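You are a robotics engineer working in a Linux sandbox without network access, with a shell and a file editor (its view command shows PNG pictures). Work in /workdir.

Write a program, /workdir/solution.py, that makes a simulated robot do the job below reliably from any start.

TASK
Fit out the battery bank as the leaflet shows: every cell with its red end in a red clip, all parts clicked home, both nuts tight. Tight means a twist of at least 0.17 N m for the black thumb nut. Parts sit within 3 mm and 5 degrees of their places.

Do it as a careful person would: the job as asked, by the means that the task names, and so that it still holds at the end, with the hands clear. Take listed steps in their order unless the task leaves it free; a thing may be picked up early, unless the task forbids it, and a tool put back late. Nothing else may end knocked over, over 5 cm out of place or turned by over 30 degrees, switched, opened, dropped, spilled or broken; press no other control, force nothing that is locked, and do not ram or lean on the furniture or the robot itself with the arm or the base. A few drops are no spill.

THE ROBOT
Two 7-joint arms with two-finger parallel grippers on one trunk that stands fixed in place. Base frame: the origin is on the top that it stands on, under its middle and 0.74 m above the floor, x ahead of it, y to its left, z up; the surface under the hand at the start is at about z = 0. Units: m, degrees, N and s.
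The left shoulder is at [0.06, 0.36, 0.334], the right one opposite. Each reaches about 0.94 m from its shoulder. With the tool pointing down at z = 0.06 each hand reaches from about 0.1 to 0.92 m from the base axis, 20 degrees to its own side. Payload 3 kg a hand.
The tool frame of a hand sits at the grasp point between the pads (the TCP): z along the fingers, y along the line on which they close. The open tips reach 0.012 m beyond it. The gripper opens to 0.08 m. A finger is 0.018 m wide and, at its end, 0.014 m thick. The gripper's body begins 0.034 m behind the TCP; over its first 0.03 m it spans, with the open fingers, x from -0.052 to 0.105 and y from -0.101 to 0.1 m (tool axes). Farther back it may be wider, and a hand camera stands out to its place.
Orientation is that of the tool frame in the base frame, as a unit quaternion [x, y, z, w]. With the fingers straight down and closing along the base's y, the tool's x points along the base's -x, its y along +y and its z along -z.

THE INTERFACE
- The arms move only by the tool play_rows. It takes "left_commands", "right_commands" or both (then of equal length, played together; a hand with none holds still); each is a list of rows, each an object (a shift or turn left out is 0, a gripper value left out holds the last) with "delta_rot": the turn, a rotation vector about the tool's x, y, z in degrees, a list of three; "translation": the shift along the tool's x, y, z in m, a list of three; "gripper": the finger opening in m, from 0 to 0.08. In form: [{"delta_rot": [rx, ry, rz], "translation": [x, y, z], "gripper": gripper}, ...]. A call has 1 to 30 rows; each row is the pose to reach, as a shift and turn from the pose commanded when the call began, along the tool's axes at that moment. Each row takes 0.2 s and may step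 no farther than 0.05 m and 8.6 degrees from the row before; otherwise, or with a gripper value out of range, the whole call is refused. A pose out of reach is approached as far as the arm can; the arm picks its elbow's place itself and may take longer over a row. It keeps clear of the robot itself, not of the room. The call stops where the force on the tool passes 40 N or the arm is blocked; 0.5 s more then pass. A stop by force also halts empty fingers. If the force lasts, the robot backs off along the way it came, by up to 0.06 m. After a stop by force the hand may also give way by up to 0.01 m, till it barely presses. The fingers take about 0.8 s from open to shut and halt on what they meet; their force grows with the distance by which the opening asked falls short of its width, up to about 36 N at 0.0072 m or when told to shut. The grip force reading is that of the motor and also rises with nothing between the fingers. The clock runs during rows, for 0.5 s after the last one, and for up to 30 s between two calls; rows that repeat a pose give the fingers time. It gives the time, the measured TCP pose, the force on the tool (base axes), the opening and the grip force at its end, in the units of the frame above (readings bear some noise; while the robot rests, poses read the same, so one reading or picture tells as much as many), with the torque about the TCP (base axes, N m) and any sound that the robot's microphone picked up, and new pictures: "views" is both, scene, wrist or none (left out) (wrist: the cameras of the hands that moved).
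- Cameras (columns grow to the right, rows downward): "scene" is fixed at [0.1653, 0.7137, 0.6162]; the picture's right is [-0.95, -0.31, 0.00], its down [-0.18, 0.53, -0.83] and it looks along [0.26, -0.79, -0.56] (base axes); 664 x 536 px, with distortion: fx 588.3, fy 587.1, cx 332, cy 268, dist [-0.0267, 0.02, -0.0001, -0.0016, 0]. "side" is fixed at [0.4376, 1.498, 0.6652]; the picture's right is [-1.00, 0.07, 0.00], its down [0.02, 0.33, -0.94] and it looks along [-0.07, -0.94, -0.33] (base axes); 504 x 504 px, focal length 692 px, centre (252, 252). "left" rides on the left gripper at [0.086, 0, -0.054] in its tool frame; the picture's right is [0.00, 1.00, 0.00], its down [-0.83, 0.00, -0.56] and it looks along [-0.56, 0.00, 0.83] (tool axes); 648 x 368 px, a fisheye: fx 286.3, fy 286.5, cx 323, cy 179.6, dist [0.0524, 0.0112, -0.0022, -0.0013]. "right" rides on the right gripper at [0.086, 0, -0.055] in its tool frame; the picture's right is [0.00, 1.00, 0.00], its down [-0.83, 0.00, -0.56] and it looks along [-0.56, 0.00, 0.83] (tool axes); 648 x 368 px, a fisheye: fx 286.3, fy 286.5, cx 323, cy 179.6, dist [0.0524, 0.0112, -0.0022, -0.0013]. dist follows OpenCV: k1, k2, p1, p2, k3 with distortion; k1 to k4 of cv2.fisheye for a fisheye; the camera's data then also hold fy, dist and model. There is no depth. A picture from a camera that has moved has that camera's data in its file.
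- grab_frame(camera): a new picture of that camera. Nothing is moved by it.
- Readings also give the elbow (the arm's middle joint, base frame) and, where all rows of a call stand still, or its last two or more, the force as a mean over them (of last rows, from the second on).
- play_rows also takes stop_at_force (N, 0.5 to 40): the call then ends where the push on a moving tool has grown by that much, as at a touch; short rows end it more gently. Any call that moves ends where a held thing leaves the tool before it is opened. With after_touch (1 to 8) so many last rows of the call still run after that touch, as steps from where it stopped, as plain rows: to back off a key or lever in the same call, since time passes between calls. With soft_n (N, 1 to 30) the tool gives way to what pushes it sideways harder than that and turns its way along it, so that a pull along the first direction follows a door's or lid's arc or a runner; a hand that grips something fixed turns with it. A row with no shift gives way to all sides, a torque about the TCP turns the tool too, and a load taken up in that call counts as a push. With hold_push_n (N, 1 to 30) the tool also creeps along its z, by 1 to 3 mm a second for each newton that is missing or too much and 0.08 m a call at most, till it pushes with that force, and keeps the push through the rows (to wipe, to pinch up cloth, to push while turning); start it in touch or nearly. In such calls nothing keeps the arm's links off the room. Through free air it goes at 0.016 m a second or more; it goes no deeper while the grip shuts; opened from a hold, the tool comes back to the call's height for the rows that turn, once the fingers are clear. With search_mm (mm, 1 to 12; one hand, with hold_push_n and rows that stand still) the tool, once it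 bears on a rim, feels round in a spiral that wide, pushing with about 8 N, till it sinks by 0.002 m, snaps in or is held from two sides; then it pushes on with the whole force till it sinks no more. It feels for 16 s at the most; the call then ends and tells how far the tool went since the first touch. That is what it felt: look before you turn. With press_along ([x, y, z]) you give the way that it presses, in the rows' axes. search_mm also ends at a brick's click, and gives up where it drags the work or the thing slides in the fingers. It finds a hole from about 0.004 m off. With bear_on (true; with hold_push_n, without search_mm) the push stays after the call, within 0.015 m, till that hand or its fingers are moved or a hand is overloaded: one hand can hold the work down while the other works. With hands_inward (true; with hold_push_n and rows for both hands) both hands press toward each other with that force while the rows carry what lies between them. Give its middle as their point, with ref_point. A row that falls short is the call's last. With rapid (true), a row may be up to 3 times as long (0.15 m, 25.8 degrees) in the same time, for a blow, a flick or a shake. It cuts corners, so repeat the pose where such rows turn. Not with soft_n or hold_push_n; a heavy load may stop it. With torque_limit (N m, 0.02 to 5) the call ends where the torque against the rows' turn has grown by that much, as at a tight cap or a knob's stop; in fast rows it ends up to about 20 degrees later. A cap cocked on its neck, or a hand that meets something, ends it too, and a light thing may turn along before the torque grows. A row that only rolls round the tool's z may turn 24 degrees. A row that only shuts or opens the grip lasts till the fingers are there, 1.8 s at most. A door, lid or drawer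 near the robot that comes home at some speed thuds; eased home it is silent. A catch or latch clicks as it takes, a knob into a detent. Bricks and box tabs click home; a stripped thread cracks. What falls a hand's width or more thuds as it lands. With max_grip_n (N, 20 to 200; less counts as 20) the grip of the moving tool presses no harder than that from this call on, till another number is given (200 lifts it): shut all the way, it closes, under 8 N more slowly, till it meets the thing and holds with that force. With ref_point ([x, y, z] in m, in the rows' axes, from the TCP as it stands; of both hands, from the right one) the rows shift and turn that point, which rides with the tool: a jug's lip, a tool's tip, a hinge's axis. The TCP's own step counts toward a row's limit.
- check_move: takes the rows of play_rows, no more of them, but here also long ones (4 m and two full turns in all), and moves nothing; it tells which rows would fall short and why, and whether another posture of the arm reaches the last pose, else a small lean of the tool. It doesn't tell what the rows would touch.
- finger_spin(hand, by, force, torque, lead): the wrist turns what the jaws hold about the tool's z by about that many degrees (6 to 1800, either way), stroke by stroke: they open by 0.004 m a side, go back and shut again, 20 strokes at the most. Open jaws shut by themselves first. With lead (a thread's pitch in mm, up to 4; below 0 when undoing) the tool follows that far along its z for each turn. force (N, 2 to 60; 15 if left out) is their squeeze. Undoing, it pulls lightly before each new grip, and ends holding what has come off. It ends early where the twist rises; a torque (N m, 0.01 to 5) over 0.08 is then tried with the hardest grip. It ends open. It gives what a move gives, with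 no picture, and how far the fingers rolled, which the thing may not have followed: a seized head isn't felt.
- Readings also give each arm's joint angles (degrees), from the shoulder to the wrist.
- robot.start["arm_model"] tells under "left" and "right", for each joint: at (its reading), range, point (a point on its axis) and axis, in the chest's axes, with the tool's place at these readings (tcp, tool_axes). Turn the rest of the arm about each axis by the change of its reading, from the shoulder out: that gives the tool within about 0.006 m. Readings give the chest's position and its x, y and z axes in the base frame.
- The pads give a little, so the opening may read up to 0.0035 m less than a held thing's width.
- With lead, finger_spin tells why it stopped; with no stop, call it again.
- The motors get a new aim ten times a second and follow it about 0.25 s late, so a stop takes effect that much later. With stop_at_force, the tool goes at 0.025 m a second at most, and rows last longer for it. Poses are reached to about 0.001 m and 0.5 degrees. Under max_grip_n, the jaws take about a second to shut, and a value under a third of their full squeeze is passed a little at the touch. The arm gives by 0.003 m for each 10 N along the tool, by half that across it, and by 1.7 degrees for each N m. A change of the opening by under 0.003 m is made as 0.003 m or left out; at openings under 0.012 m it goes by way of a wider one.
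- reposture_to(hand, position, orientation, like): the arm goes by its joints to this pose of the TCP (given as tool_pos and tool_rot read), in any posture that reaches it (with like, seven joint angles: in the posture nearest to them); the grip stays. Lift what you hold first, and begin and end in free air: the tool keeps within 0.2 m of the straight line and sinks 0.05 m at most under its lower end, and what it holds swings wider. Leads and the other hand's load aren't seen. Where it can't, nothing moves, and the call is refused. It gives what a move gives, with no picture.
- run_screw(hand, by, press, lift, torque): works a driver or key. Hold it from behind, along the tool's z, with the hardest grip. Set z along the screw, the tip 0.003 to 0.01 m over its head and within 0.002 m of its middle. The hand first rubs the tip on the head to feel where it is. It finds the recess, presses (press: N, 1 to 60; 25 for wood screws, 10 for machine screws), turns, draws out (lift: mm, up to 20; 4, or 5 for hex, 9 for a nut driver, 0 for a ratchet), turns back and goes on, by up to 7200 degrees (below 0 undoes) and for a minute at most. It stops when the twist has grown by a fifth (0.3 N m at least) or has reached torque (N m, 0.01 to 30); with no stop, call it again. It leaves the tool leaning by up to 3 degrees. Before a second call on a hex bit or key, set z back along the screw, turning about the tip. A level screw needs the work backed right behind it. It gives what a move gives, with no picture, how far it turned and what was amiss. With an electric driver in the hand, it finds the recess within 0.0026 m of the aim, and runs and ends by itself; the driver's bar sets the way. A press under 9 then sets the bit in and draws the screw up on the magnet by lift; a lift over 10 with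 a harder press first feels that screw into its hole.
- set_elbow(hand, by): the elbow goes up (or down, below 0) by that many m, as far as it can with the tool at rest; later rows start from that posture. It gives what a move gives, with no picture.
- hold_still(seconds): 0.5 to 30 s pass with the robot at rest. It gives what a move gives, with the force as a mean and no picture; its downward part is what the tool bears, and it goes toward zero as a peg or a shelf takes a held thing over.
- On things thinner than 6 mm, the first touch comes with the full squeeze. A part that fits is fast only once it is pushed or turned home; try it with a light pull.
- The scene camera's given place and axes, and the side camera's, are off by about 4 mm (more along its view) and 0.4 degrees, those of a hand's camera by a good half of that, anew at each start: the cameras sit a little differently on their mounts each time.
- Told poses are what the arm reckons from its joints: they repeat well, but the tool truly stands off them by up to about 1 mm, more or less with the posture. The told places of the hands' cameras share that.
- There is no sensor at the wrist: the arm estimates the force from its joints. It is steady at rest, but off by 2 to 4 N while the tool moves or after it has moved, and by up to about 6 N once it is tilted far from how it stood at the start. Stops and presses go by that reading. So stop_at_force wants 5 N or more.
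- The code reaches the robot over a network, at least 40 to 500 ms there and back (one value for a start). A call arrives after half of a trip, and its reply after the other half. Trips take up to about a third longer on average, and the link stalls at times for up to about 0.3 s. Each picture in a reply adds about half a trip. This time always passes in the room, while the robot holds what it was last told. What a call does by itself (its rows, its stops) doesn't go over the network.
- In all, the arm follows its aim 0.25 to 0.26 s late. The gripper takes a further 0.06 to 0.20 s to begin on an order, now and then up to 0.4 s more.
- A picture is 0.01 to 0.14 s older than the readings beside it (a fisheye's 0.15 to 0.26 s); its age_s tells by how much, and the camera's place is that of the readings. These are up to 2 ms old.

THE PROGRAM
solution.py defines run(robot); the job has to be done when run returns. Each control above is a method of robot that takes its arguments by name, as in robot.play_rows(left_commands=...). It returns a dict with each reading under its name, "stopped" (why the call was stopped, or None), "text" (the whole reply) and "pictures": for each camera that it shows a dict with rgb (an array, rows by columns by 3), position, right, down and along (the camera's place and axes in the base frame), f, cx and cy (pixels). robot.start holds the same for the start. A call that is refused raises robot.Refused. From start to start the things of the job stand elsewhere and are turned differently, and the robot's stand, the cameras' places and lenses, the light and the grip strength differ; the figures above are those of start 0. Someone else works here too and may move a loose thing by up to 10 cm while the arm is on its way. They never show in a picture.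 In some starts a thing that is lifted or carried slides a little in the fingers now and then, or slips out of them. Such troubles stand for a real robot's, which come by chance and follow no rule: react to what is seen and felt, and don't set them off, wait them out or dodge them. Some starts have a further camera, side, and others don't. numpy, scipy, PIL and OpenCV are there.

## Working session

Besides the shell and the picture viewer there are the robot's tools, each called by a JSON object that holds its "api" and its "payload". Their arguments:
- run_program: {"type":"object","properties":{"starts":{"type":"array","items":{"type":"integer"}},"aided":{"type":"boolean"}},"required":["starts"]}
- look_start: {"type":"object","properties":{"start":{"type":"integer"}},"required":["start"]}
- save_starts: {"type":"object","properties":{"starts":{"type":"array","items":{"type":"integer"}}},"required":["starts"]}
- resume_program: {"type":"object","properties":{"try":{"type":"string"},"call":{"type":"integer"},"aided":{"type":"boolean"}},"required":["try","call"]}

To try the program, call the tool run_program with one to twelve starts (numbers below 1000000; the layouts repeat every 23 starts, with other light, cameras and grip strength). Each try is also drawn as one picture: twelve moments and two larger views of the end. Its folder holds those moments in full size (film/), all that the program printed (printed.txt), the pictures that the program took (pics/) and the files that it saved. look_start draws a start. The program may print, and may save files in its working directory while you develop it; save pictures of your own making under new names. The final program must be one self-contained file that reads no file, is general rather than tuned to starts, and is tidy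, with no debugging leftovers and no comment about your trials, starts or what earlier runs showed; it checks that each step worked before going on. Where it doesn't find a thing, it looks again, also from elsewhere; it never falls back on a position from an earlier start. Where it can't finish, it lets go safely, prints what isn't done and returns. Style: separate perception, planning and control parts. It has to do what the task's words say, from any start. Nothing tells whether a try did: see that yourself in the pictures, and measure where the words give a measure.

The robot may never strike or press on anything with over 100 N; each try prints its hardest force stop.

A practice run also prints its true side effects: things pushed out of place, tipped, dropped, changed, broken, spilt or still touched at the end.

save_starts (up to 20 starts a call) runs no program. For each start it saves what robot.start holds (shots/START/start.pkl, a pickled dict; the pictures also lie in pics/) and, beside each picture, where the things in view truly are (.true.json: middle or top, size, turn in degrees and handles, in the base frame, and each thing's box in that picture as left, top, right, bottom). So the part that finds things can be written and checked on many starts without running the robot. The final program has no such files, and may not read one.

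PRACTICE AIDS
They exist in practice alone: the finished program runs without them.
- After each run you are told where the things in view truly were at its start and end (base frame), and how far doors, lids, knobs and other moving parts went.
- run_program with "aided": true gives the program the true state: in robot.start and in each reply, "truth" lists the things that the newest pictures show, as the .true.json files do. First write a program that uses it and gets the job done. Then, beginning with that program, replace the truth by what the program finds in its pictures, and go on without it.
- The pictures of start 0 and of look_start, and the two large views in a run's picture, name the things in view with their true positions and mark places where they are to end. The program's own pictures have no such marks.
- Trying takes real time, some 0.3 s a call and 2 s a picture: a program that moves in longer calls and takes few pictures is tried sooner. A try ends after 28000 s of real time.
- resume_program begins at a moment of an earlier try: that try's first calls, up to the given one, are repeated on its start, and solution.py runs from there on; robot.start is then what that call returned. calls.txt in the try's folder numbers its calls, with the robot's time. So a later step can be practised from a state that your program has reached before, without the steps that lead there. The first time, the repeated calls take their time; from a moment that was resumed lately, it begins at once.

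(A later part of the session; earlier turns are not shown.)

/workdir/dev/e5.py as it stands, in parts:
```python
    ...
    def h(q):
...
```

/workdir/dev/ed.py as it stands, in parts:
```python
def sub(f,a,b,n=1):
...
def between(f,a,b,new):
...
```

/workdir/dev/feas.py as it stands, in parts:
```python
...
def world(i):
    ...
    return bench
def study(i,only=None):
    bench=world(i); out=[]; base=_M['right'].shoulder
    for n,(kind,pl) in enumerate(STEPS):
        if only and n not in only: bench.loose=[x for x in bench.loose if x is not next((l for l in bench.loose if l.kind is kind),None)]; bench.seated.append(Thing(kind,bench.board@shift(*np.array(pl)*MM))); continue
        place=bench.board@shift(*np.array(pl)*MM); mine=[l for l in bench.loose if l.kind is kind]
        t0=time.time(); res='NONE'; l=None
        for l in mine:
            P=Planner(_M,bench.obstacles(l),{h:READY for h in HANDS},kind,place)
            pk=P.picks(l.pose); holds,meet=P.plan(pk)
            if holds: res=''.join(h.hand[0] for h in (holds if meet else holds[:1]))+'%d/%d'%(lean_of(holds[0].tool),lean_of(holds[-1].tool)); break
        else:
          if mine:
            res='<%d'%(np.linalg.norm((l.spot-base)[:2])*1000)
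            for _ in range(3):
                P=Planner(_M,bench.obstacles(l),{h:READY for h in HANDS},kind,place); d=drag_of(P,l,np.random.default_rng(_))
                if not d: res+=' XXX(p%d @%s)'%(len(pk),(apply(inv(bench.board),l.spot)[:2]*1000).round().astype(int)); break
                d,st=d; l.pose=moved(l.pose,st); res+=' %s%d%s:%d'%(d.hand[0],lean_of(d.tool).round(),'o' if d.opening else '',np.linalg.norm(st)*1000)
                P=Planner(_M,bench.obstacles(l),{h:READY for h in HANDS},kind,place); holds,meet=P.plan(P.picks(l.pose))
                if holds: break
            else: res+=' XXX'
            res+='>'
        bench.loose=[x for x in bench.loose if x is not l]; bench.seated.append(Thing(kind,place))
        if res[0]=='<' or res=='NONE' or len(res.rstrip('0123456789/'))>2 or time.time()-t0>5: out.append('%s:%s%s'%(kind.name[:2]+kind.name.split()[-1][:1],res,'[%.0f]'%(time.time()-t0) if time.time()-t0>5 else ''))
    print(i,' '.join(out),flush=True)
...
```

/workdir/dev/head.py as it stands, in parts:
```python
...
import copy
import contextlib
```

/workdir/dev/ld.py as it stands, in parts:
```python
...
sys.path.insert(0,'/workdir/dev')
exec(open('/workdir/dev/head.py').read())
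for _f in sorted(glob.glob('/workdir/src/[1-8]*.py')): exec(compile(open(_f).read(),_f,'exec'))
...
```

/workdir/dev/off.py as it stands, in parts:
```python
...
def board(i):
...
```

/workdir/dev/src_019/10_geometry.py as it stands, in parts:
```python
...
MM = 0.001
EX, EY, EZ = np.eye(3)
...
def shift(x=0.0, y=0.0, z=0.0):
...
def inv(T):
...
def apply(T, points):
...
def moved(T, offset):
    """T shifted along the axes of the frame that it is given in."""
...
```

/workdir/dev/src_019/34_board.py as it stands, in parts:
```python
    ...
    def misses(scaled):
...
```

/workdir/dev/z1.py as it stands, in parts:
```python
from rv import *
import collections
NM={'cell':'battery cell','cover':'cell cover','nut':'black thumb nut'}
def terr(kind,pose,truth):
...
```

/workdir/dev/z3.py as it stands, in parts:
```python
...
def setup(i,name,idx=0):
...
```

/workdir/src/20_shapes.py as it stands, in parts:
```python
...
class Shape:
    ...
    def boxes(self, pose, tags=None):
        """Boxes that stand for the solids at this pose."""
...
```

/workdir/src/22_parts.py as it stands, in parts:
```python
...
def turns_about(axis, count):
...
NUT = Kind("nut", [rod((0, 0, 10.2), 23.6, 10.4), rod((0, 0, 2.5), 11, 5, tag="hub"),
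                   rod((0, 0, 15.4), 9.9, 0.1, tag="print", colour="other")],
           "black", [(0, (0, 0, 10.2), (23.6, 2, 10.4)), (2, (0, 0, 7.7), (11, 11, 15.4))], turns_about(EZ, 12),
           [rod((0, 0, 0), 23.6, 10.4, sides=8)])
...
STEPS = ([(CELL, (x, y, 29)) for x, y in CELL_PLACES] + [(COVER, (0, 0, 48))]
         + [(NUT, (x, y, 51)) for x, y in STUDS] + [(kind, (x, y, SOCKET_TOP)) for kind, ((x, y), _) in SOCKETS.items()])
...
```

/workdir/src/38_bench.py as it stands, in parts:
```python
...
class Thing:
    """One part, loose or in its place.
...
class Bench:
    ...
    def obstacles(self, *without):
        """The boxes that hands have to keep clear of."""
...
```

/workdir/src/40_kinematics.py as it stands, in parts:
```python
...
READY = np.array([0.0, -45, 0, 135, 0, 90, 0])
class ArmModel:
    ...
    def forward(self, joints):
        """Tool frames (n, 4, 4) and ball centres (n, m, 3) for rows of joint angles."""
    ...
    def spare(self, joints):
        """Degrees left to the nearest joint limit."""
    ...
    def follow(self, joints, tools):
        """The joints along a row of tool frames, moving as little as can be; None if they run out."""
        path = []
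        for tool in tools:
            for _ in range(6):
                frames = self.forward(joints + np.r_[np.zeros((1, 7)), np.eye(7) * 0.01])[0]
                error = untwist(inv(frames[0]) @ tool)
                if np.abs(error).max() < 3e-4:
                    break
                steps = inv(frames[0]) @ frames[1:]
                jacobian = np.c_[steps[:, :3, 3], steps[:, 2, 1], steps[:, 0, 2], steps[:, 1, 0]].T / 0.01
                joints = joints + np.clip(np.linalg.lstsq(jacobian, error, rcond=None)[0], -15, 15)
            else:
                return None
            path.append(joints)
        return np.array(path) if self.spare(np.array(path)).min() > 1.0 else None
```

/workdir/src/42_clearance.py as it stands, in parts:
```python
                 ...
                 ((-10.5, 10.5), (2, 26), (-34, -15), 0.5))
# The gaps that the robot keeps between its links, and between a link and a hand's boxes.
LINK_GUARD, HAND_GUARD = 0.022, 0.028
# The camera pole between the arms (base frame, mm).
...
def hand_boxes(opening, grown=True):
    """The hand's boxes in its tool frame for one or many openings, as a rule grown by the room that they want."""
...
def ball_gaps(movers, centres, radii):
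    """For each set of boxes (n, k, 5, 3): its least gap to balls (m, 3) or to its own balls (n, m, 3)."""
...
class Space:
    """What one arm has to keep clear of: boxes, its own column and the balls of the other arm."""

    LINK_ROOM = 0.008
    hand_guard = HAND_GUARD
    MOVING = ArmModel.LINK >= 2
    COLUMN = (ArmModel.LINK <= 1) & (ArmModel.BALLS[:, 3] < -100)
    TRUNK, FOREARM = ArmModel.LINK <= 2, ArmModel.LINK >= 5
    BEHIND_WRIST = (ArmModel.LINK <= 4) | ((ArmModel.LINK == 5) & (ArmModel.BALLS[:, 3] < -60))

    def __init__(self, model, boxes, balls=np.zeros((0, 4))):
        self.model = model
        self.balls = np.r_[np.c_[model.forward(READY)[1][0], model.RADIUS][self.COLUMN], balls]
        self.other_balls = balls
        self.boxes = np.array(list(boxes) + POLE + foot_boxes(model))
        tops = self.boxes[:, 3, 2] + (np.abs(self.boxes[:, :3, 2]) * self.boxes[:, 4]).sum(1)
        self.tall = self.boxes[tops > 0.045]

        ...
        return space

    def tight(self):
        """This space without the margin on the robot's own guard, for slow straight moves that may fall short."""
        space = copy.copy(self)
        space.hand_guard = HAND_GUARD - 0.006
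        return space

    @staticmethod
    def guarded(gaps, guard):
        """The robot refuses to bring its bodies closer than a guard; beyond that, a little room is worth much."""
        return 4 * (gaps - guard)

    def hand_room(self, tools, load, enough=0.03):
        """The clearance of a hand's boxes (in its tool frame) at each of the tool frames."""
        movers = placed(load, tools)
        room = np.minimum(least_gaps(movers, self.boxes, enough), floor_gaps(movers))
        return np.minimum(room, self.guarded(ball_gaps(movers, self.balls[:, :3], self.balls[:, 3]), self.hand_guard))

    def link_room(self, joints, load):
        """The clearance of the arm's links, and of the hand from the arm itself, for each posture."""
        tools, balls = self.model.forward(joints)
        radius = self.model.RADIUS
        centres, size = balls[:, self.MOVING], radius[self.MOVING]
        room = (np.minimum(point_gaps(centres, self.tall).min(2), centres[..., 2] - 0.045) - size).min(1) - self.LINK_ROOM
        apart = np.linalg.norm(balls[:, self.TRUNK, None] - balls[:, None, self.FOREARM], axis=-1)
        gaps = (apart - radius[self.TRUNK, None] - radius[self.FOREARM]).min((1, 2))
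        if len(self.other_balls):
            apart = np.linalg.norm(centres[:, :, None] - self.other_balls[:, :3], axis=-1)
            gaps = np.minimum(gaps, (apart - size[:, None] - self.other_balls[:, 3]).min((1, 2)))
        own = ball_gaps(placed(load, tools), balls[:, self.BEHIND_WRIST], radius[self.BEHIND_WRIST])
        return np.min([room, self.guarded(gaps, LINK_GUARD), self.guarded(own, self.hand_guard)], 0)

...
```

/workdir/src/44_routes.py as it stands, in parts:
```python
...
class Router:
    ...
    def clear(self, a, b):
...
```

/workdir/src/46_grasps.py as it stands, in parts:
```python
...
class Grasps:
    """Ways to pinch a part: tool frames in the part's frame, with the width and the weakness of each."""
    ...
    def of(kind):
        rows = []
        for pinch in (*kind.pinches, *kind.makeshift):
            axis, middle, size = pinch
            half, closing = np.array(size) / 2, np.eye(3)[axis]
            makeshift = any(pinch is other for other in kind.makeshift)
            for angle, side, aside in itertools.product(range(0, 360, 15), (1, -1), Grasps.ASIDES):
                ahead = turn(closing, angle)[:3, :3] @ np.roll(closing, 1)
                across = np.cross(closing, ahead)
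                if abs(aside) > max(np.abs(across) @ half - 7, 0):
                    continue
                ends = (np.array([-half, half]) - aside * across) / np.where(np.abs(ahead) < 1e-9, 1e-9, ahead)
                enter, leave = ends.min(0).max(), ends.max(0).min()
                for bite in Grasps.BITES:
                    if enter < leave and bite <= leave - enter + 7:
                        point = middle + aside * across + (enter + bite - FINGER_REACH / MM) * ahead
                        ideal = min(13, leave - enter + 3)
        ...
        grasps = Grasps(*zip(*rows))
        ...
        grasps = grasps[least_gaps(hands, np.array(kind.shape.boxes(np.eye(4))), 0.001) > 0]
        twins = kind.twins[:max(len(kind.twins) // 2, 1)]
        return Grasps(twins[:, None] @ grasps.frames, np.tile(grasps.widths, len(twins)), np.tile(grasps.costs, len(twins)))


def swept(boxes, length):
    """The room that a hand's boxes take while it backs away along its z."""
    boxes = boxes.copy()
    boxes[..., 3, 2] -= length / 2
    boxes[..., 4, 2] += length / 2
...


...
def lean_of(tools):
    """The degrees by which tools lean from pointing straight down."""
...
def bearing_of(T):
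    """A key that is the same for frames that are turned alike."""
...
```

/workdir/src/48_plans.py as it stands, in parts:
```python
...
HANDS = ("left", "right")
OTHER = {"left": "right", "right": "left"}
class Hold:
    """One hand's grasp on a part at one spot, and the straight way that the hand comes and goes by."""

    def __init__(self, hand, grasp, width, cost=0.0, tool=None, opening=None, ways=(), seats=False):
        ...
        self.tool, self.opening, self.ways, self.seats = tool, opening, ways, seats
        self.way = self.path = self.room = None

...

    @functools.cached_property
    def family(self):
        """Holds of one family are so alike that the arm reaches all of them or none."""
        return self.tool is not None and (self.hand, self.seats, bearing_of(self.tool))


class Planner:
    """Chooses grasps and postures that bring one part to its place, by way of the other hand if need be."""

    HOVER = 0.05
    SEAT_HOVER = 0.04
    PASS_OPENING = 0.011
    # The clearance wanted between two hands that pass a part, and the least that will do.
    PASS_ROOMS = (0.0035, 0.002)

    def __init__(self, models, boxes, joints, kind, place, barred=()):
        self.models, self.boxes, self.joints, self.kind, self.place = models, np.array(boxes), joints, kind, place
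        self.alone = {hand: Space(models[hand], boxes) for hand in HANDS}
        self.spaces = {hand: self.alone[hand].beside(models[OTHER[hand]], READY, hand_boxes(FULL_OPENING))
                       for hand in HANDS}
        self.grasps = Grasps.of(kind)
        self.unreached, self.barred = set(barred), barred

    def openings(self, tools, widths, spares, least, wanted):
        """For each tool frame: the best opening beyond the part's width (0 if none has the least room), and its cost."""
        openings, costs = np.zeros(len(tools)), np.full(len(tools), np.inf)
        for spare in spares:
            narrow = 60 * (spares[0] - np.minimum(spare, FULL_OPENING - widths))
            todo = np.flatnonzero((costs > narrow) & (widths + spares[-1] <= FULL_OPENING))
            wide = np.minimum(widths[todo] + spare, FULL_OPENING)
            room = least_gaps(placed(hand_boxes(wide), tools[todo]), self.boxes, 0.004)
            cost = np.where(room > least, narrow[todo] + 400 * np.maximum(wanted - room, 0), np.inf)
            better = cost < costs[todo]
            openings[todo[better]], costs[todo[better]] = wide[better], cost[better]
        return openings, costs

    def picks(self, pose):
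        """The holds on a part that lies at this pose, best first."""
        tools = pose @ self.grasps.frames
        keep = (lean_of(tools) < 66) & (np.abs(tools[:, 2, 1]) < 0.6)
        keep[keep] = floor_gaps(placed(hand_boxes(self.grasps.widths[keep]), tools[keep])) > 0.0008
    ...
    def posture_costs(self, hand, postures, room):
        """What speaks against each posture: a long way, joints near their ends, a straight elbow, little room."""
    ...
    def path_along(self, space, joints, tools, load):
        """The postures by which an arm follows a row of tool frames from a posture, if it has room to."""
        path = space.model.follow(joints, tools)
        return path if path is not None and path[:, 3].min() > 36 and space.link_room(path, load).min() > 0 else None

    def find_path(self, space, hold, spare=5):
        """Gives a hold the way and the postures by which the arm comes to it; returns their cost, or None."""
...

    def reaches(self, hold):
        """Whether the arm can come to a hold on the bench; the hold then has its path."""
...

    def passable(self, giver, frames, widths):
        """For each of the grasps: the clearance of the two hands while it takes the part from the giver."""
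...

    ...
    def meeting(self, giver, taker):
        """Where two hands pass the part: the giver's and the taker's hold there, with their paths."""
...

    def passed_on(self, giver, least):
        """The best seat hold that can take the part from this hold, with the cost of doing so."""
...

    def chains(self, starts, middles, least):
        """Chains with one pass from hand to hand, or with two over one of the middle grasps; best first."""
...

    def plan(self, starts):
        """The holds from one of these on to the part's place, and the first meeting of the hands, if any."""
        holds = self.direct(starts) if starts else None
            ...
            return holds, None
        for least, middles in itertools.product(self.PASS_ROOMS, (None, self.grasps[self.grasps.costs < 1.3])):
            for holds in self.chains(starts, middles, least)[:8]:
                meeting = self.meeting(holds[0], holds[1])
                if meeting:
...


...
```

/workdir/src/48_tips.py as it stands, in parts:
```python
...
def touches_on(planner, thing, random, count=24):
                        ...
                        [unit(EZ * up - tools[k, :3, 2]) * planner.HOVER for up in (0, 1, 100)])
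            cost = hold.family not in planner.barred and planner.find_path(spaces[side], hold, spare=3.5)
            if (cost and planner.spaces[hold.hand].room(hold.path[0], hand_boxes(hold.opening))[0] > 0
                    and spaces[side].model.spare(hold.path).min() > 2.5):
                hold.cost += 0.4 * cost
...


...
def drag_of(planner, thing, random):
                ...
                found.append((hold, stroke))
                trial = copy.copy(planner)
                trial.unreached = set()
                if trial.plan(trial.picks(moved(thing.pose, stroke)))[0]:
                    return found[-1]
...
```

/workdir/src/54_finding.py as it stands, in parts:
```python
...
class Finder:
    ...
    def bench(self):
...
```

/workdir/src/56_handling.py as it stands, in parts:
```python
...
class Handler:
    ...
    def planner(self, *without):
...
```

{"api": "run_program", "payload": {"starts": [14]}}

```text
start 14: the program ran to its end; ended at 327 s after 166 calls; force stops 0; side effects: none; picture: runs/021_start14/film.png
truly, at the start (base frame, m): cell cover middle [0.496, -0.448, 0.011], turned -94.0 degrees; yellow fuse middle [0.176, -0.722, 0.005], turned -34.0 degrees; green fuse middle [0.184, -0.796, 0.005], turned 55.0 degrees; orange fuse middle [0.452, -0.677, 0.005], turned 171.0 degrees; blue fuse middle [0.517, -0.683, 0.005], turned -55.0 degrees; black relay middle [0.507, -0.751, 0.014], turned -12.0 degrees; purple relay middle [0.314, -0.905, 0.014], turned -103.0 degrees; volt meter middle [0.056, -0.79, 0.014], turned 82.0 degrees; charging module middle [0.138, -0.644, 0.015], turned -139.0 degrees; isolator link middle [0.533, -0.821, 0.008], turned 40.0 degrees; battery cell middle [0.262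, -0.255, 0.018], turned -90.0 degrees; battery cell middle [0.3, -0.255, 0.018], turned 90.0 degrees; battery cell middle [0.34, -0.255, 0.018], turned -90.0 degrees; battery cell middle [0.378, -0.255, 0.018], turned -90.0 degrees; battery cell middle [0.416, -0.255, 0.018], turned 90.0 degrees; battery cell middle [0.535, -0.247, 0.011], turned -115.0 degrees
truly, at the end (base frame, m): cell cover middle [0.496, -0.448, 0.011], turned -94.0 degrees; yellow fuse middle [0.176, -0.722, 0.005], turned -34.0 degrees; green fuse middle [0.184, -0.796, 0.005], turned 55.0 degrees; orange fuse middle [0.452, -0.677, 0.005], turned 171.0 degrees; blue fuse middle [0.517, -0.683, 0.005], turned -55.0 degrees; black relay middle [0.507, -0.751, 0.014], turned -12.0 degrees; purple relay middle [0.314, -0.905, 0.014], turned -103.0 degrees; volt meter middle [0.056, -0.79, 0.014], turned 82.0 degrees; charging module middle [0.138, -0.644, 0.015], turned -139.0 degrees; isolator link middle [0.533, -0.821, 0.008], turned 40.0 degrees; battery cell middle [0.262, -0.255, 0.018], turned -90.0 degrees; battery cell middle [0.3, -0.255, 0.018], turned 90.0 degrees; battery cell middle [0.34, -0.255, 0.018], turned -90.0 degrees; battery cell middle [0.378, -0.255, 0.018], turned -90.0 degrees; battery cell middle [0.416, -0.255, 0.018], turned 90.0 degrees; battery cell middle [0.535, -0.247, 0.011], turned -115.0 degrees
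 167  64  58 -20] dq 1 
12:orange 1.6 ref 0 hov 1.0 short [0.4 0.5 0.1] rot 0.3 [-28  22 -44 166  55  60 -24] dq 1 
12:orange -7.3 ref 0 hov 0.0 short [-0.2 -0.6  0.2] rot 0.3 [-41  20 -42 168  60  62 -32] dq 0 
16:orange 1.1 ref 0 hov 2.0 short [-0.6 -0.  -0. ] rot 0.5 [-14  20 -40 166  58  64 -33] dq 1 
16:orange -3.1 ref 0 hov 0.0 short [0.1 0.1 0.3] rot 0.5 [ -9  20 -42 167  59  62 -32] dq 0 
21:yellow 1.4 ref 0 hov 4.0 short [-0.  -0.1  0.3] rot 0.3 [-10  18 -45 168  61  58 -28] dq 1 
16:orange -8.4 ref 0 hov 1.0 short [ 0.   0.1 -0.1] rot 0.1 [ -7  17 -44 170  65  57 -28] dq 1 
3:green -2.3 ref 0 hov 1.0 short [ 0.2  0.8 -0.2] rot 0.4 [ -2  18 -46 169  61  58 -30] dq 1 
3:green -6.5 ref 0 hov 0.0 short [-0.9 -0.5 -0.1] rot 0.3 [ -6  16 -40 168  55  57 -32] dq 0 
12:orange -3.3 ref 0 hov 0.0 short [ 0.2 -0.4 -0.3] rot 0.2 [-17  27 -46 163  50  66 -30] dq 1 
21:yellow -5.3 ref 0 hov 1.0 short [ 0.8 -2.1  1.8] rot 0.1 [ -2  29 -51 165  35  62   0] dq 2 
16:orange -5.5 ref 0 hov 1.0 short [-0.8 -0.6 -0.8] rot 0.3 [ 19  24 -62 170  72  61 -30] dq 1 
12:orange 2.3 ref 0 hov 2.0 short [-0.1 -0.5 -0.1] rot 0.2 [ 32  52 -58 170  59  50 -58] dq 3 
12:orange -3.6 ref 0 hov 1.0 short [0.4 0.8 0.3] rot 0.2 [ 41  62 -58 170  69  61 -63] dq 2 
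21:yellow 2.3 ref 0 hov 3.0 short [ 0.5 -0.4  0.6] rot 0.5 [ 57  53 -60 170  66  53 -63] dq 4 
16:orange -11.9 ref 0 hov 3.0 short [-0.5 -0.3 -0.1] rot 0.3 [ 70  57 -59 170  63  57 -54] dq 2 
3:green -6.6 ref 0 hov 3.0 short [0.6 0.  0.2] rot 0.1 [ 73  57 -57 170  65  53 -63] dq 3 
21:yellow -2.6 ref 0 hov 3.0 short [ 0.3 -0.4  0.6] rot 0.2 [ 78  62 -57 170  67  54 -60] dq 3 
16:orange -0.7 ref 0 hov 3.0 short [ 0.2 -0.7  0.1] rot 0.2 [ 82  60 -58 170  64  55 -56] dq 4 
3:green -2.4 ref 0 hov 3.0 short [-0.   0.7  0.2] rot 0.3 [ 84  63 -57 170  67  57 -58] dq 4 
16:orange -4.8 ref 0 hov 4.0 short [-0.3 -0.6  0.1] rot 0.1 [ 87  66 -57 170  70  60 -60] dq 4 
3:green -10.6 ref 0 hov 2.0 short [-0.3  0.3  0.2] rot 0.3 [ 71  54 -56 170  57  51 -56] dq 3 
21:yellow -3.9 ref 0 hov 5.0 short [-0.6  0.1 -0.3] rot 0.1 [  58   70  -66  170   74   84 -206] dq 5 
12:orange -7.3 ref 0 hov 3.0 short [-0.3 -0.5  0.3] rot 0.3 [ 26  63 -72 170  79  98 110] dq 2 
12:orange -3.1 ref 0 hov 2.0 short [-0.5 -0.4 -0.2] rot 0.2 [ 33  65 -72 170  81  98 112] dq 2 
16:orange -3.7 ref 0 hov 4.0 short [ 0.5 -0.1  0.3] rot 0.2 [-84 -80 123 170  83  78 -70] dq 5 
3:green -6.9 ref 0 hov 4.0 short [-0.2  1.1 -0.4] rot 0.4 [-88 -87 123 170  85  87 -64] dq 9
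```

```bash
cd /workdir; head -14 runs/021_start14/printed.txt | cut -c1-150; cat /tmp/feas.txt
```

```text
21:yellow -3.3 ref 1 hov 3.0 short [-0.1 -0.2  0.7] rot 0.1 [-35  10  -2 170 -45  45  26] dq 3 
21:yellow 1.0 ref 0 hov 5.0 short [ 0.9  0.5 -0.2] rot 0.5 [-35  14  -2 168 -40  48  15] dq 1 
16:orange -6.5 ref 0 hov 1.0 short [-0.7  0.  -0.8] rot 0.5 [-38  14   0 167 -31  50  18] dq 1 
3:green -10.4 ref 0 hov 1.0 short [-0.7  1.1  0.2] rot 0.5 [-37  17  -2 165 -24  54  18] dq 1 
3:green -6.3 ref 0 hov 1.0 short [ 0.4 -0.5  0.4] rot 0.3 [-42  17   1 165 -24  52  14] dq 1 
3:green 0.8 ref 0 hov 3.0 short [ 1.2 -0.3 -0.1] rot 0.6 [-43  15   1 168 -32  47   9] dq 3 
16:orange 0.3 ref 0 hov 1.0 short [ 0.3 -0.4 -0.2] rot 0.1 [-47  17  -2 164 -14  52   9] dq 0 
21:yellow -4.1 ref 0 hov 1.0 short [-0.3 -0.5  0.5] rot 0.2 [-53  17  -2 165 -13  51   9] dq 1 
12:orange -6.8 ref 0 hov 4.0 short [ 0.3 -0.2  0.1] rot 0.5 [-58  17  -6 165 -22  53  16] dq 4 
12:orange 1.9 ref 0 hov 8.0 short [0.8 0.3 0.3] rot 0.5 [-64  13 -11 170 -28  40   3] dq 2 
12:orange -2.3 ref 0 hov 4.0 short [-0.3 -0.4 -0.2] rot 0.3 [-72  12   5 170 -40  44  15] dq 4 
21:yellow -6.0 ref 0 hov 19.0 short [-0.3  0.2 -0.1] rot 0.1 [-81  12  26 170 -42  43  16] dq 18 
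21:yellow -5.2 ref 0 hov 1.0 short [ 0.1 -0.6 -0. ] rot 0.5 [-22  19 -37 167  64  58 -20] dq 1 
12:orange 1.6 ref 0 hov 1.0 short [0.4 0.5 0.1] rot 0.3 [-28  22 -44 166  55  60 -24] dq 1 
0 chm:lrl30/0 yef:lrl15/0 grf:lrl15/0 isl:rlr7/0[8]
1 isl:<147 r36:108>[7]
2 cec:<468 r0:28 XXX(p612 @[188 185])>[16] nun:<531 XXX(p316 @[ 211 -356])>[13] pur:rlr14/0 chm:rlr15/29 yef:<305 r30:212> grf:<348 r0:92>[7] orf:<160 r9o:132>[16]
5 nun:lrl15/0 pur:rl0/15[5] grf:<305 l4o:67>[7] blf:<368 r0:11>[7]
6 
7 cec:<369 XXX(p234 @[-176  242])> nun:rlr15/0 blr:rlr45/0 pur:<136 r37:211>[5] chm:r30/30[6] grf:rlr29/14
8 nun:<599 r29o:92> blr:<169 r6:212>[12] pur:rlr0/0 vom:rlr30/0 isl:<605 XXX(p146 @[ 200 -377])>
9 nun:rlr15/0 blr:rlr0/0 pur:rlr0/0 yef:<486 r0:76 r0:140>[6] grf:<607 XXX(p94 @[  30 -431])> orf:<133 r36o:172>[10] blf:<324 r0:44 XXX(p86 @[-210 -222])>[7] isl:rlr7/14
10 cec:rlr0/15 cec:<390 r0:12 XXX(p1314 @[163 113])>[14] cec:<343 r0:140 XXX(p1246 @[122  62])>[19] nun:<506 r0:100 XXX(p78 @[ 189 -355])> nun:<486 r0:52 XXX(p40 @[ 156 -157])>[23] blr:rlr0/0 pur:rlr45/0 chm:rlr0/29 grf:<204 r6:140>[10] blf:<312 r0:20 XXX(p94 @[-163 -280])> isl:<492 r0:28 XXX(p76 @[ -17 -434])>[9]
11 cec:<649 r4:212> yef:<249 l4:140> orf:lrl15/0 blf:<399 r4:92>
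13 blr:<212 r24:124>[16] orf:<157 r33:156>[10] blf:lrl0/0
14 cec:<488 XXX(p4 @[192 200])> blr:rlr0/0 pur:rlr0/0 grf:<455 XXX(p94 @[-162 -352])> orf:<507 r0:68 XXX(p0 @[ 153 -174])>[7] blf:rlr0/29 isl:<660 XXX(p146 @[ 194 -370])>
15 blr:<151 l25:180>[6] yef:<311 l0:28>[7] orf:<144 l22:132> blf:lrl0/0
```

```bash
cd /workdir/dev && export OMP_NUM_THREADS=1 OPENBLAS_NUM_THREADS=1 && sed -i 's/space.hand_guard = HAND_GUARD - 0.006/space.hand_guard = HAND_GUARD - 0.013/' ../src/42_clearance.py && cat > z7.py <<'EOF'
from z3 import *
from z3 import _M
for a in sys.argv[1:]:
    i,n,*k=a.split(':'); bench,l,P=setup(int(i),n,int(k[0]) if k else 0); pk=P.picks(l.pose)
    ok=[h for h in pk if P.reaches(h)]; seats=[s for s in P.seat_holds if P.reaches(s)]
    print(a,(apply(inv(bench.board),l.spot)*1000).round(),'picks',len(pk),'reach',[sum(h.hand==x for h in ok) for x in HANDS],'seats',len(P.seat_holds),[sum(h.hand==x for h in seats) for x in HANDS],end=' chains ')
    for least,m in itertools.product(P.PASS_ROOMS,(None,P.grasps[P.grasps.costs<1.3])):
        c=P.chains(pk,m,least); print(len(c),[bool(P.meeting(h[0],h[1])) for h in c[:3]],end='; ')
    print()
EOF
(python z7.py 14:green 14:isol 14:orange 14:cell 9:blue > /tmp/a.txt 2>&1 & python z7.py 2:cell 2:nut 7:cell:5 10:cell 10:nut > /tmp/b.txt 2>&1; wait); cat /tmp/a.txt /tmp/b.txt; tail -n +14 /tmp/feas.txt
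```

```text
14:green [-162. -352.    5.] picks 94 reach [0, 47] seats 454 [0, 3] chains 0 []; 0 []; 0 []; 0 []; 
14:isol [ 194. -370.    7.] picks 146 reach [0, 64] seats 930 [0, 97] chains 0 []; 0 []; 0 []; 0 []; 
14:orange [ 114. -229.    5.] picks 0 reach [0, 0] seats 458 [0, 3] chains 0 []; 0 []; 0 []; 0 []; 
14:cell [192. 200.  11.] picks 0 reach [0, 0] seats 168 [0, 84] chains 0 []; 0 []; 0 []; 0 []; 
9:blue [-167. -214.    4.] picks 86 reach [0, 43] seats 454 [0, 6] chains 0 []; 0 []; 0 []; 0 []; 
2:cell [180. 158.  11.] picks 612 reach [230, 272] seats 168 [84, 0] chains 1 [True]; 0 []; 1 [True]; 0 []; 
2:nut [ 211. -356.   10.] picks 316 reach [0, 157] seats 120 [55, 0] chains 0 []; 0 []; 0 []; 0 []; 
7:cell:5 [-176.  242.   11.] picks 234 reach [0, 0] seats 168 [84, 40] chains 0 []; 0 []; 0 []; 0 []; 
10:cell [151. 115.  11.] picks 1314 reach [438, 608] seats 168 [39, 13] chains 13 [True, True, True]; 14 [True, True, True]; 13 [True, True, True]; 14 [True, True, True]; 
10:nut [ 201. -183.   10.] picks 40 reach [0, 20] seats 120 [0, 0] chains 0 []; 0 []; 0 []; 0 []; 
17 cec:r15/14[30] cec:r15/15[12] cec:r0/0[31] nun:rlr15/0 blr:rlr0/0 pur:<154 r36:204>[9] vom:rlr14/0 yef:<524 XXX(p0 @[ 147 -213])> grf:<456 XXX(p100 @[-188 -359])> orf:<567 XXX(p100 @[-108 -452])> blf:rlr0/30 isl:<634 XXX(p108 @[  41 -458])>[6]
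18 yef:<131 l11o:212> orf:<462 r0:92>
```

```bash
cd /workdir/dev && export OMP_NUM_THREADS=1 OPENBLAS_NUM_THREADS=1 && cat > z8.py <<'EOF'
from z3 import *
from z3 import _M
bench,l,P=setup(10,'nut')
for s in [s for s in P.seat_holds if s.hand=='right'][:60:8]:
    sp=P.spaces['right']; c=P.find_path(sp,s)
    if c:
        rolls=np.tile(s.path[-1],(17,1)); rolls[:,6]=np.linspace(*sp.model.limits[6],17); ld=hand_boxes(s.opening)
        print(s.path[-1].round(),(sp.link_room(rolls,ld).min()*1000).round(),(sp.hand_room(sp.model.forward(rolls)[0],ld)*1000).round().astype(int))
    else: print('no path')
for i,n in ((14,'isol'),(14,'green')):
    bench,l,P=setup(i,n); pk=[h for h in P.picks(l.pose) if h.hand=='right' and P.reaches(h)]; m=P.grasps[P.grasps.costs<1.3]
    seats=[s for s in P.seat_holds if s.hand=='right' and P.reaches(s)]
    print(n,'middles',len(m.costs),'seat z',{(tuple(s.grasp[:3,2].round(1).tolist()),round(s.width*1000)) for s in seats})
    for h in pk[:40:5]:
        room=P.passable(h,m.frames,m.widths); ks=np.flatnonzero(room>0.002)
        good=[k for k in ks if P.passed_on(Hold('left',m.frames[k],m.widths[k]),0.002)]
        print(' pick z',h.grasp[:3,2].round(1),'p',(h.grasp[:3,3]*1000).round(),'w',round(h.width*1000),'cost %.1f'%h.cost,'middles',len(ks),'good',len(good))
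EOF
python z8.py
```

```text
no path
no path
no path
no path
no path
no path
no path
no path
isol middles 1300 seat z {((-0.3, 0.0, -1.0), 16), ((-0.3, 0.0, -1.0), 12), ((0.0, 0.5, -0.9), 26), ((0.3, 0.0, -1.0), 16), ((0.0, 0.3, -1.0), 26), ((-0.5, 0.0, -0.9), 12)}
 pick z [ 0. -1.  0.] p [0. 7. 6.] w 30 cost 0.9 middles 17 good 0
 pick z [ 0.  -1.  -0.3] p [0. 7. 8.] w 30 cost 1.5 middles 4 good 0
 pick z [ 0.  -0.9  0.5] p [0. 7. 2.] w 30 cost 1.3 middles 54 good 4
 pick z [ 0. -1.  0.] p [ 0. 12.  6.] w 30 cost 1.5 middles 33 good 0
 pick z [ 0.  -0.9  0.5] p [ 0. 10.  0.] w 30 cost 1.7 middles 403 good 4
 pick z [ 0.  -1.  -0.3] p [ 0. 12.  9.] w 30 cost 1.9 middles 15 good 0
 pick z [ 0. -1.  0.] p [ 0. 14.  6.] w 30 cost 2.5 middles 26 good 2
 pick z [ 0.  -1.   0.3] p [ 0. 12. 21.] w 26 cost 2.7 middles 6 good 6
green middles 1308 seat z {((-0.5, 0.0, -0.9), 9)}
 pick z [ 0. -1.  0.] p [ 0.  9. 11.] w 29 cost 1.3 middles 0 good 0
 pick z [ 0. -1.  0.] p [0. 9. 8.] w 29 cost 1.6 middles 0 good 0
 pick z [ 0.  -1.  -0.3] p [ 0. 11. 14.] w 29 cost 2.4 middles 0 good 0
 pick z [ 0. -1.  0.] p [ 0. 11.  8.] w 29 cost 2.5 middles 0 good 0
 pick z [ 0.  -1.  -0.3] p [ 0. 11. 11.] w 29 cost 2.6 middles 0 good 0
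 pick z [-0. -1.  0.] p [0. 9. 6.] w 32 cost 3.0 middles 137 good 17
 pick z [ 0.  -1.  -0.3] p [ 0. 12. 14.] w 29 cost 3.4 middles 0 good 0
 pick z [ 0. -1.  0.] p [ 0. 12.  8.] w 29 cost 3.3 middles 0 good 0
```

```bash
cd /workdir/dev && export OMP_NUM_THREADS=1 OPENBLAS_NUM_THREADS=1 && cat > /tmp/e4.py <<'EOF'
import sys; sys.path.insert(0,'/workdir/dev')
from ed import *
F='42_clearance.py'
sub(F,'''# The gaps that the robot keeps between its links, and between a link and a hand's boxes.
LINK_GUARD, HAND_GUARD = 0.022, 0.028''','''# The gaps that the robot keeps between the balls of its links, and from a hand's boxes to those of its own and the other arm.
LINK_GUARD, OWN_GUARD, OTHER_GUARD = 0.022, 0.020, 0.028''')
sub(F,'    hand_guard = HAND_GUARD\n','    hand_guard = OWN_GUARD\n')
sub(F,'space.hand_guard = HAND_GUARD - 0.013','space.hand_guard = OWN_GUARD - 0.005')
sub(F,'model.RADIUS][self.COLUMN], balls]','model.RADIUS][self.COLUMN], balls + [0, 0, 0, OTHER_GUARD - OWN_GUARD]]')
between(F,'    @staticmethod\n    def guarded','    def hand_room','')
sub(F,"self.guarded(ball_gaps(movers, self.balls[:, :3], self.balls[:, 3]), self.hand_guard))","2 * (ball_gaps(movers, self.balls[:, :3], self.balls[:, 3]) - self.hand_guard))")
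sub(F,"np.min([room, self.guarded(gaps, LINK_GUARD), self.guarded(own, self.hand_guard)], 0)","np.min([room, 4 * (gaps - LINK_GUARD), 2 * (own - self.hand_guard)], 0)")
sub(F,'''    """What one arm has to keep clear of: boxes, its own column and the balls of the other arm."""
''','''    """What one arm has to keep clear of: boxes, its own column and the balls of the other arm.

    Room beyond the guards that the robot keeps anyway counts several times over.
    """
''')
F='48_plans.py'
between(F,'    def find_path(self','    def passable','''    def find_path(self, space, hold):
        """Gives a hold the way and the postures by which the arm comes to it; returns their cost, or None."""
        load = hand_boxes(hold.opening)
        postures = space.model.postures(hold.tool, 1.5, 3.5)
        postures = postures[postures[:, 3] > 40]
        if not len(postures):
            self.unreached.add(hold.family)
            return None
        rows = [(way, np.array([moved(hold.tool, way * share) for share in np.linspace(0, 1, 5)])) for way in hold.ways]
        rows = [(way, tools) for way, tools in rows if space.hand_room(tools, load, 0.002).min() >= 0]
        if not rows:
            return None
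        postures = postures[np.argsort(self.posture_costs(hold.hand, postures, 1))]
        postures = postures[np.unique(np.geomspace(1, len(postures), 40).round().astype(int)) - 1]
        room = space.link_room(postures, load)
        costs = self.posture_costs(hold.hand, postures, room)
        for (way, tools), k in itertools.product(rows, [k for k in np.argsort(costs) if room[k] > 0.002][:13:3]):
            path = self.path_along(space, postures[k], tools, load)
            if path is not None:
                hold.way, hold.path = way, path[::-1]
                return costs[k]
        if room.max() < -0.006:
            self.unreached.add(hold.family)
        return None

    def reaches(self, hold):
        """Whether the arm can come to a hold on the bench; the hold then has its path."""
        if hold.tool is not None and not hold.tried and hold.family not in self.unreached:
            hold.tried = True
            space = self.spaces[hold.hand]
            if not (hold.seats and self.kind is NUT) or self.can_spin(space, hold):
                hold.cost += 0.4 * (self.find_path(space, hold) or 0)
        return hold.tool is None or hold.path is not None

    @staticmethod
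    def can_spin(space, hold):
        tools = hold.tool @ np.array(turns_about(EZ, 24))
        return space.hand_room(tools, hand_boxes(hold.opening)).min() > 0

''')
sub(F,'self.way = self.path = self.room = None','self.way = self.path = self.room = self.tried = None')
sub(F,'''return path if path is not None and path[:, 3].min() > 36 and space.link_room(path, load).min() > 0 else None''','''if path is None or space.model.spare(path).min() < 2.5 or path[:, 3].min() < 36 or space.link_room(path, load).min() < 0:
            return None
        return path''')
sub('40_kinematics.py','''        return np.array(path) if self.spare(np.array(path)).min() > 1.0 else None''','''        return np.array(path)''')
sub('40_kinematics.py','moving as little as can be; None if they run out.','moving as little as can be; None if they do not get there.')
between(F,'    def passed_on(self','    def plan(self','''    @functools.cache
    def reached_seats(self, hand):
        """The best seat holds that an arm reaches, a few of each family."""
        seats = []
        for seat in self.seat_holds:
            if seat.hand == hand and len(seats) < 48 and sum(s.family == seat.family for s in seats) < 6 and self.reaches(seat):
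                seats.append(seat)
        return seats

    @functools.cache
    def takers(self, hand, passes, least):
        """The grasps of a hand from which the part gets to its place with no or one more pass, each with all its costs."""
        seats = self.reached_seats(OTHER[hand] if passes else hand)
        if not passes:
            return Grasps([s.grasp for s in seats], [s.width for s in seats], [s.cost for s in seats])
        middles = self.grasps[self.grasps.costs < 1.9]
        middles = middles[np.random.default_rng(0).permutation(len(middles.costs))[:2000]]
        onward = np.full(len(middles.costs), np.inf)
        for seat in seats[::len(seats) // 24 + 1]:
            onward = np.minimum(onward, seat.cost + self.pass_costs(seat, middles, least))
        middles.costs = middles.costs + onward
        return middles[np.argsort(middles.costs)[:min(np.isfinite(onward).sum(), 600 // len(self.kind.twins))]]

    def pass_costs(self, hold, grasps, least):
        room = self.passable(hold, grasps.frames, grasps.widths)
        return np.where(room > least, 300 * (0.006 - room), np.inf)

    def chains(self, starts, passes, least):
        """Pairs of a first hold and the other hand's that takes the part from it, with so many passes to come; best first."""
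        found, tried = [], 0
        for start in starts:
            takers = self.takers(OTHER[start.hand], passes, least)
            if tried > 60 or (len(found) > 5 and start.cost + takers.costs.min(initial=9) > min(found, key=lambda c: c[0])[0]):
                break
            if len(takers.costs) and self.reaches(start):
                tried += 1
                takers = takers.turned(self.kind.twins)
                costs = start.cost + takers.costs + self.pass_costs(start, takers, least)
                best = {bearing_of(takers.frames[k]): k for k in np.argsort(costs)[:np.isfinite(costs).sum()][200::-1]}
                found += [(costs[k], start, Hold(OTHER[start.hand], takers.frames[k], takers.widths[k]))
                          for k in sorted(best.values(), key=costs.__getitem__)[:6 if len(starts) == 1 else 2]]
        return [holds for _, *holds in sorted(found, key=lambda c: c[0])]

''')
sub(F,'''        for least, middles in itertools.product(self.PASS_ROOMS, (None, self.grasps[self.grasps.costs < 1.3])):
            for holds in self.chains(starts, middles, least)[:8]:
                meeting = self.meeting(holds[0], holds[1])''','''        for least, passes in itertools.product(self.PASS_ROOMS, (0, 1)):
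            for holds in self.chains(starts, passes, least)[:8]:
                meeting = self.meeting(*holds)''')
sub(F,'''"""The holds from one of these on to the part's place, and the first meeting of the hands, if any."""''','''"""One of these holds and the next on the way to the part's place, with the meeting of the hands if that is a pass."""''')
F='46_grasps.py'
sub(F,'''    @staticmethod
    @functools.cache
    def of(kind):''','''    def turned(self, twins):
        """These grasps on the part turned in each of the ways that leave it the same."""
        return Grasps(twins[:, None] @ self.frames, np.tile(self.widths, len(twins)), np.tile(self.costs, len(twins)))

    @staticmethod
    @functools.cache
    def of(kind):''')
between(F,'        twins = kind.twins[:max','\n\ndef swept','''        return grasps.turned(kind.twins[:max(len(kind.twins) // 2, 1)])
''')
sub('48_tips.py','planner.find_path(spaces[side], hold, spare=3.5)','planner.find_path(spaces[side], hold)')
sub('48_tips.py','''if (cost and planner.spaces[hold.hand].room(hold.path[0], hand_boxes(hold.opening))[0] > 0
                    and spaces[side].model.spare(hold.path).min() > 2.5):''','''if cost and planner.spaces[hold.hand].room(hold.path[0], hand_boxes(hold.opening))[0] > 0.008:''')
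sub('48_tips.py','''                trial = copy.copy(planner)
                trial.unreached = set()
                if trial.plan(trial.picks(moved(thing.pose, stroke)))[0]:''','''                planner.unreached = set(planner.barred)
                if planner.plan(planner.picks(moved(thing.pose, stroke)))[0]:''')
EOF
python /tmp/e4.py; grep -n "unreached\|\.family" ../src/4*.py | cut -c1-170
```

```text
../src/48_plans.py:42:        self.unreached, self.barred = set(barred), barred
../src/48_plans.py:109:            self.unreached.add(hold.family)
../src/48_plans.py:125:            self.unreached.add(hold.family)
../src/48_plans.py:130:        if hold.tool is not None and not hold.tried and hold.family not in self.unreached:
../src/48_plans.py:175:            if any(h.family in self.barred or self.alone[h.hand].hand_room(h.tool[None], loaded(self.kind, h.grasp, h.opening))[0] < 0.025
../src/48_plans.py:204:            if (start.family, seat.family) not in found and self.reaches(start) and self.reaches(seat):
../src/48_plans.py:205:                found[start.family, seat.family] = seat.cost + start.cost - grasps.costs[k], [start, seat]
../src/48_plans.py:213:            if seat.hand == hand and len(seats) < 48 and sum(s.family == seat.family for s in seats) < 6 and self.reaches(seat):
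../src/48_tips.py:45:            cost = hold.family not in planner.barred and planner.find_path(spaces[side], hold)
../src/48_tips.py:94:                planner.unreached = set(planner.barred)
../src/48_tips.py:109:        if gaps[k] > 0.004 and hold.family not in planner.barred and planner.find_path(planner.spaces[held.hand], hold):
```

```bash
cd /workdir/dev && export OMP_NUM_THREADS=1 OPENBLAS_NUM_THREADS=1 && cat > /tmp/e5.py <<'EOF'
import sys; sys.path.insert(0,'/workdir/dev')
from ed import *
F='48_plans.py'
sub(F,"        self.unreached, self.barred = set(barred), barred\n","        self.barred, self.misses = barred, collections.Counter()\n        self.reached_seats, self.takers = functools.cache(self.reached_seats), functools.cache(self.takers)\n")
sub(F,"    @functools.cache\n    def reached_seats","    def reached_seats")
sub(F,"    @functools.cache\n    def takers","    def takers")
sub(F,"""            self.unreached.add(hold.family)
            return None
        rows""","""            return None
        rows""")
sub(F,"""        if room.max() < -0.006:
            self.unreached.add(hold.family)
""","")
between(F,"        if hold.tool is not None and not hold.tried","        return hold.tool is None or","""        if hold.tool is not None and not hold.tried and hold.family not in self.barred and self.misses[hold.family] < 4:
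            space = self.spaces[hold.hand]
            if not (hold.seats and self.kind is NUT) or self.can_spin(space, hold):
                hold.cost += 0.4 * (self.find_path(space, hold) or 0)
            hold.tried = True
            self.misses[hold.family] += hold.path is None
""")
sub('48_tips.py','planner.unreached = set(planner.barred)','planner.misses.clear()')
sub('/workdir/dev/head.py','import contextlib','import collections\nimport contextlib')
sub('/workdir/dev/feas.py',"res=''.join(h.hand[0] for h in (holds if meet else holds[:1]))+'%d/%d'%(lean_of(holds[0].tool),lean_of(holds[-1].tool)); break","res=rest(P,holds,meet); break")
sub('/workdir/dev/feas.py',"                if holds: break\n","                if holds: res+=' '+rest(P,holds,meet); break\n")
sub('/workdir/dev/feas.py',"def study(","""def rest(P,holds,meet):
    s=holds[0].hand[0]; lean=lean_of(holds[0].tool)
    for _ in range(4):
        if not meet: return s+'%d/%d'%(lean,lean_of(holds[-1].tool))
        s+=holds[1].hand[0]; holds,meet=P.plan([Hold(holds[1].hand,holds[1].grasp,holds[1].width)])
        if not holds: break
    return s+'BAD'
def study(""")
EOF
cat head.py; python /tmp/e5.py; (timeout 570 python feas.py 14 10 17 9 > /tmp/a.txt 2>&1 & timeout 570 python feas.py 2 7 8 4 12 3 > /tmp/b.txt 2>&1; wait); cat /tmp/a.txt /tmp/b.txt
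```

```text
import numpy as np, cv2, itertools, pickle, time
from scipy.ndimage import gaussian_filter1d
from scipy.optimize import least_squares
from scipy.spatial import ConvexHull, KDTree
from scipy.spatial.transform import Rotation
import functools
import copy
import contextlib
14 cec:<488 XXX(p4 @[192 200])>[6] blr:rlr14/0 pur:rlr0/0 yef:rlrlrBAD grf:rlr0/29 orf:<507 r0:68 rlr15/29>[6] blf:rlr0/29 isl:rlr7/14[5]
10 cec:<390 r0:12 XXX(p1314 @[163 113])>[20] cec:<343 r0:140 XXX(p1246 @[122  62])>[22] nun:<506 r0:100 XXX(p78 @[ 189 -355])>[10] nun:<486 r0:52 XXX(p40 @[ 156 -157])>[39] blr:rlr0/0 pur:rlr45/0 chm:rlr15/15 yef:<398 XXX(p94 @[-174 -355])> grf:<204 r6:172 rl14/15>[18] blf:<312 r0:20 XXX(p94 @[-163 -280])> isl:rlr22/30
17 cec:lr0/0[8] cec:r15/15[6] cec:r0/0[7] nun:rlr15/0 blr:rlr0/0 pur:<154 r36:204 rlr0/0>[21] vom:rlr14/0 yef:<524 XXX(p0 @[ 147 -213])> grf:rlr0/30 orf:rlr0/30 blf:rlr0/30 isl:rlr7/15
9 nun:rlr15/0 blr:rlr0/0 pur:rlr0/0 yef:<486 r0:76 r0:140 XXX(p58 @[ 188 -334])>[12] grf:rlr0/29 orf:<133 r36o:212 rlr0/29>[8] blf:rlr0/14 isl:rlr7/14
2 cec:<468 r0:28 XXX(p612 @[188 185])>[10] nun:<531 XXX(p316 @[ 211 -356])>[16] pur:rlr15/0 chm:rlr15/29 yef:<305 XXX(p0 @[  19 -236])> grf:<348 r0:92 rlr30/29>[8] orf:<160 r4:60 rl15/0>[21] isl:rlrlrBAD
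7 cec:rl15/0[10] cec:l15/15[5] cec:r0/0[7] cec:r0/0[7] cec:l0/0[8] cec:<369 XXX(p234 @[-176  242])>[7] nun:rlr15/0 blr:rlr30/0 pur:<136 r39:211 rl15/29>[10] vom:rlr14/15 grf:rlr29/14 orf:rlr15/15[5]
8 cec:lrlrlBAD nun:<599 r34o:92 r0/0>[8] blr:<169 r6:212 rlr0/0>[26] pur:rlr0/0 vom:rlr30/0 grf:<195 XXX(p100 @[-270 -207])>[19] blf:rlr0/30 isl:rlr7/30
4 cec:l0/0[7] cec:l15/14[6] cec:r0/0[8] cec:rl0/0[10] cec:l0/0[9] cec:<372 l27o:44 XXX(p1464 @[-191  263])>[23] chm:rlr0/29[5] yef:<131 XXX(p2 @[-150 -112])>[18] blf:<511 r4:68 rl14/0>[8]
12 yef:lrl15/0 grf:rlr0/0 orf:<114 r52o:92 r4:28 rl14/0>[36] blf:<231 r8:52 rl15/0>[25] isl:<445 r0:44 rl7/0>
3 nun:NONE blr:rlr0/0 pur:rlr14/0 vom:rlr14/0 grf:<115 r41o:212 rl14/0>[13] blf:rlr0/30 isl:rlr7/30
```

```bash
cd /workdir/dev && export OMP_NUM_THREADS=1 OPENBLAS_NUM_THREADS=1 && cat > z9.py <<'EOF'
from feas import *
from feas import _M
for i in map(int,sys.argv[1:]):
    bench=world(i); bench.loose=[]; out=[]
    for kind,pl in STEPS:
        place=bench.board@shift(*np.array(pl)*MM); P=Planner(_M,bench.obstacles(),{h:READY for h in HANDS},kind,place)
        out.append(kind.name[:2]+':'+'/'.join('%d'%len(P.reached_seats(h)) for h in HANDS)); bench.seated.append(Thing(kind,place))
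    print(i,(bench.board[:2,3]*1000).round(),' '.join(out),flush=True)
EOF
(timeout 570 python z9.py 10 2 0 > /tmp/a.txt 2>&1 & timeout 570 python z9.py 14 3 4 1 > /tmp/b.txt 2>&1; wait); cat /tmp/a.txt /tmp/b.txt
```

```text
10 [ 292. -399.] ce:18/6 ce:0/0 ce:10/17 ce:21/0 ce:0/0 ce:24/17 co:48/36 nu:0/0 nu:48/0 bl:0/48 pu:0/48 vo:0/48 ch:0/48 ye:6/0 gr:6/0 or:6/0 bl:0/0 is:0/6
2 [ 293. -297.] ce:36/0 ce:0/0 ce:24/20 ce:33/9 ce:36/12 ce:36/23 co:48/32 nu:48/0 nu:48/48 bl:18/48 pu:0/48 vo:3/39 ch:0/6 ye:48/3 gr:39/5 or:16/0 bl:6/0 is:5/0
0 [342.  53.] ce:36/36 ce:36/36 ce:36/36 ce:33/33 ce:36/36 ce:36/36 co:48/48 nu:48/48 nu:48/48 bl:48/48 pu:48/48 vo:48/48 ch:48/48 ye:48/48 gr:48/48 or:48/48 bl:48/48 is:48/48
14 [ 343. -447.] ce:0/36 ce:0/17 ce:0/36 ce:9/22 ce:12/12 ce:12/36 co:12/48 nu:0/48 nu:48/48 bl:0/48 pu:0/48 vo:0/48 ch:0/48 ye:15/0 gr:1/3 or:0/3 bl:0/6 is:0/43
3 [ 343. -348.] ce:18/26 ce:24/0 ce:12/36 ce:33/21 ce:36/0 ce:36/36 co:48/48 nu:0/48 nu:48/48 bl:0/48 pu:0/48 vo:0/48 ch:0/48 ye:48/4 gr:41/3 or:21/3 bl:14/3 is:0/6
4 [ 342. -247.] ce:36/24 ce:36/3 ce:36/36 ce:33/33 ce:36/22 ce:36/36 co:48/48 nu:48/48 nu:48/48 bl:30/48 pu:6/48 vo:12/48 ch:0/6 ye:48/48 gr:48/38 or:48/22 bl:48/3 is:39/6
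1 [343. -48.] ce:36/36 ce:36/36 ce:36/36 ce:33/33 ce:36/36 ce:36/36 co:48/48 nu:48/48 nu:48/48 bl:48/48 pu:48/48 vo:48/48 ch:48/48 ye:48/48 gr:48/48 or:48/48 bl:48/48 is:48/48
```

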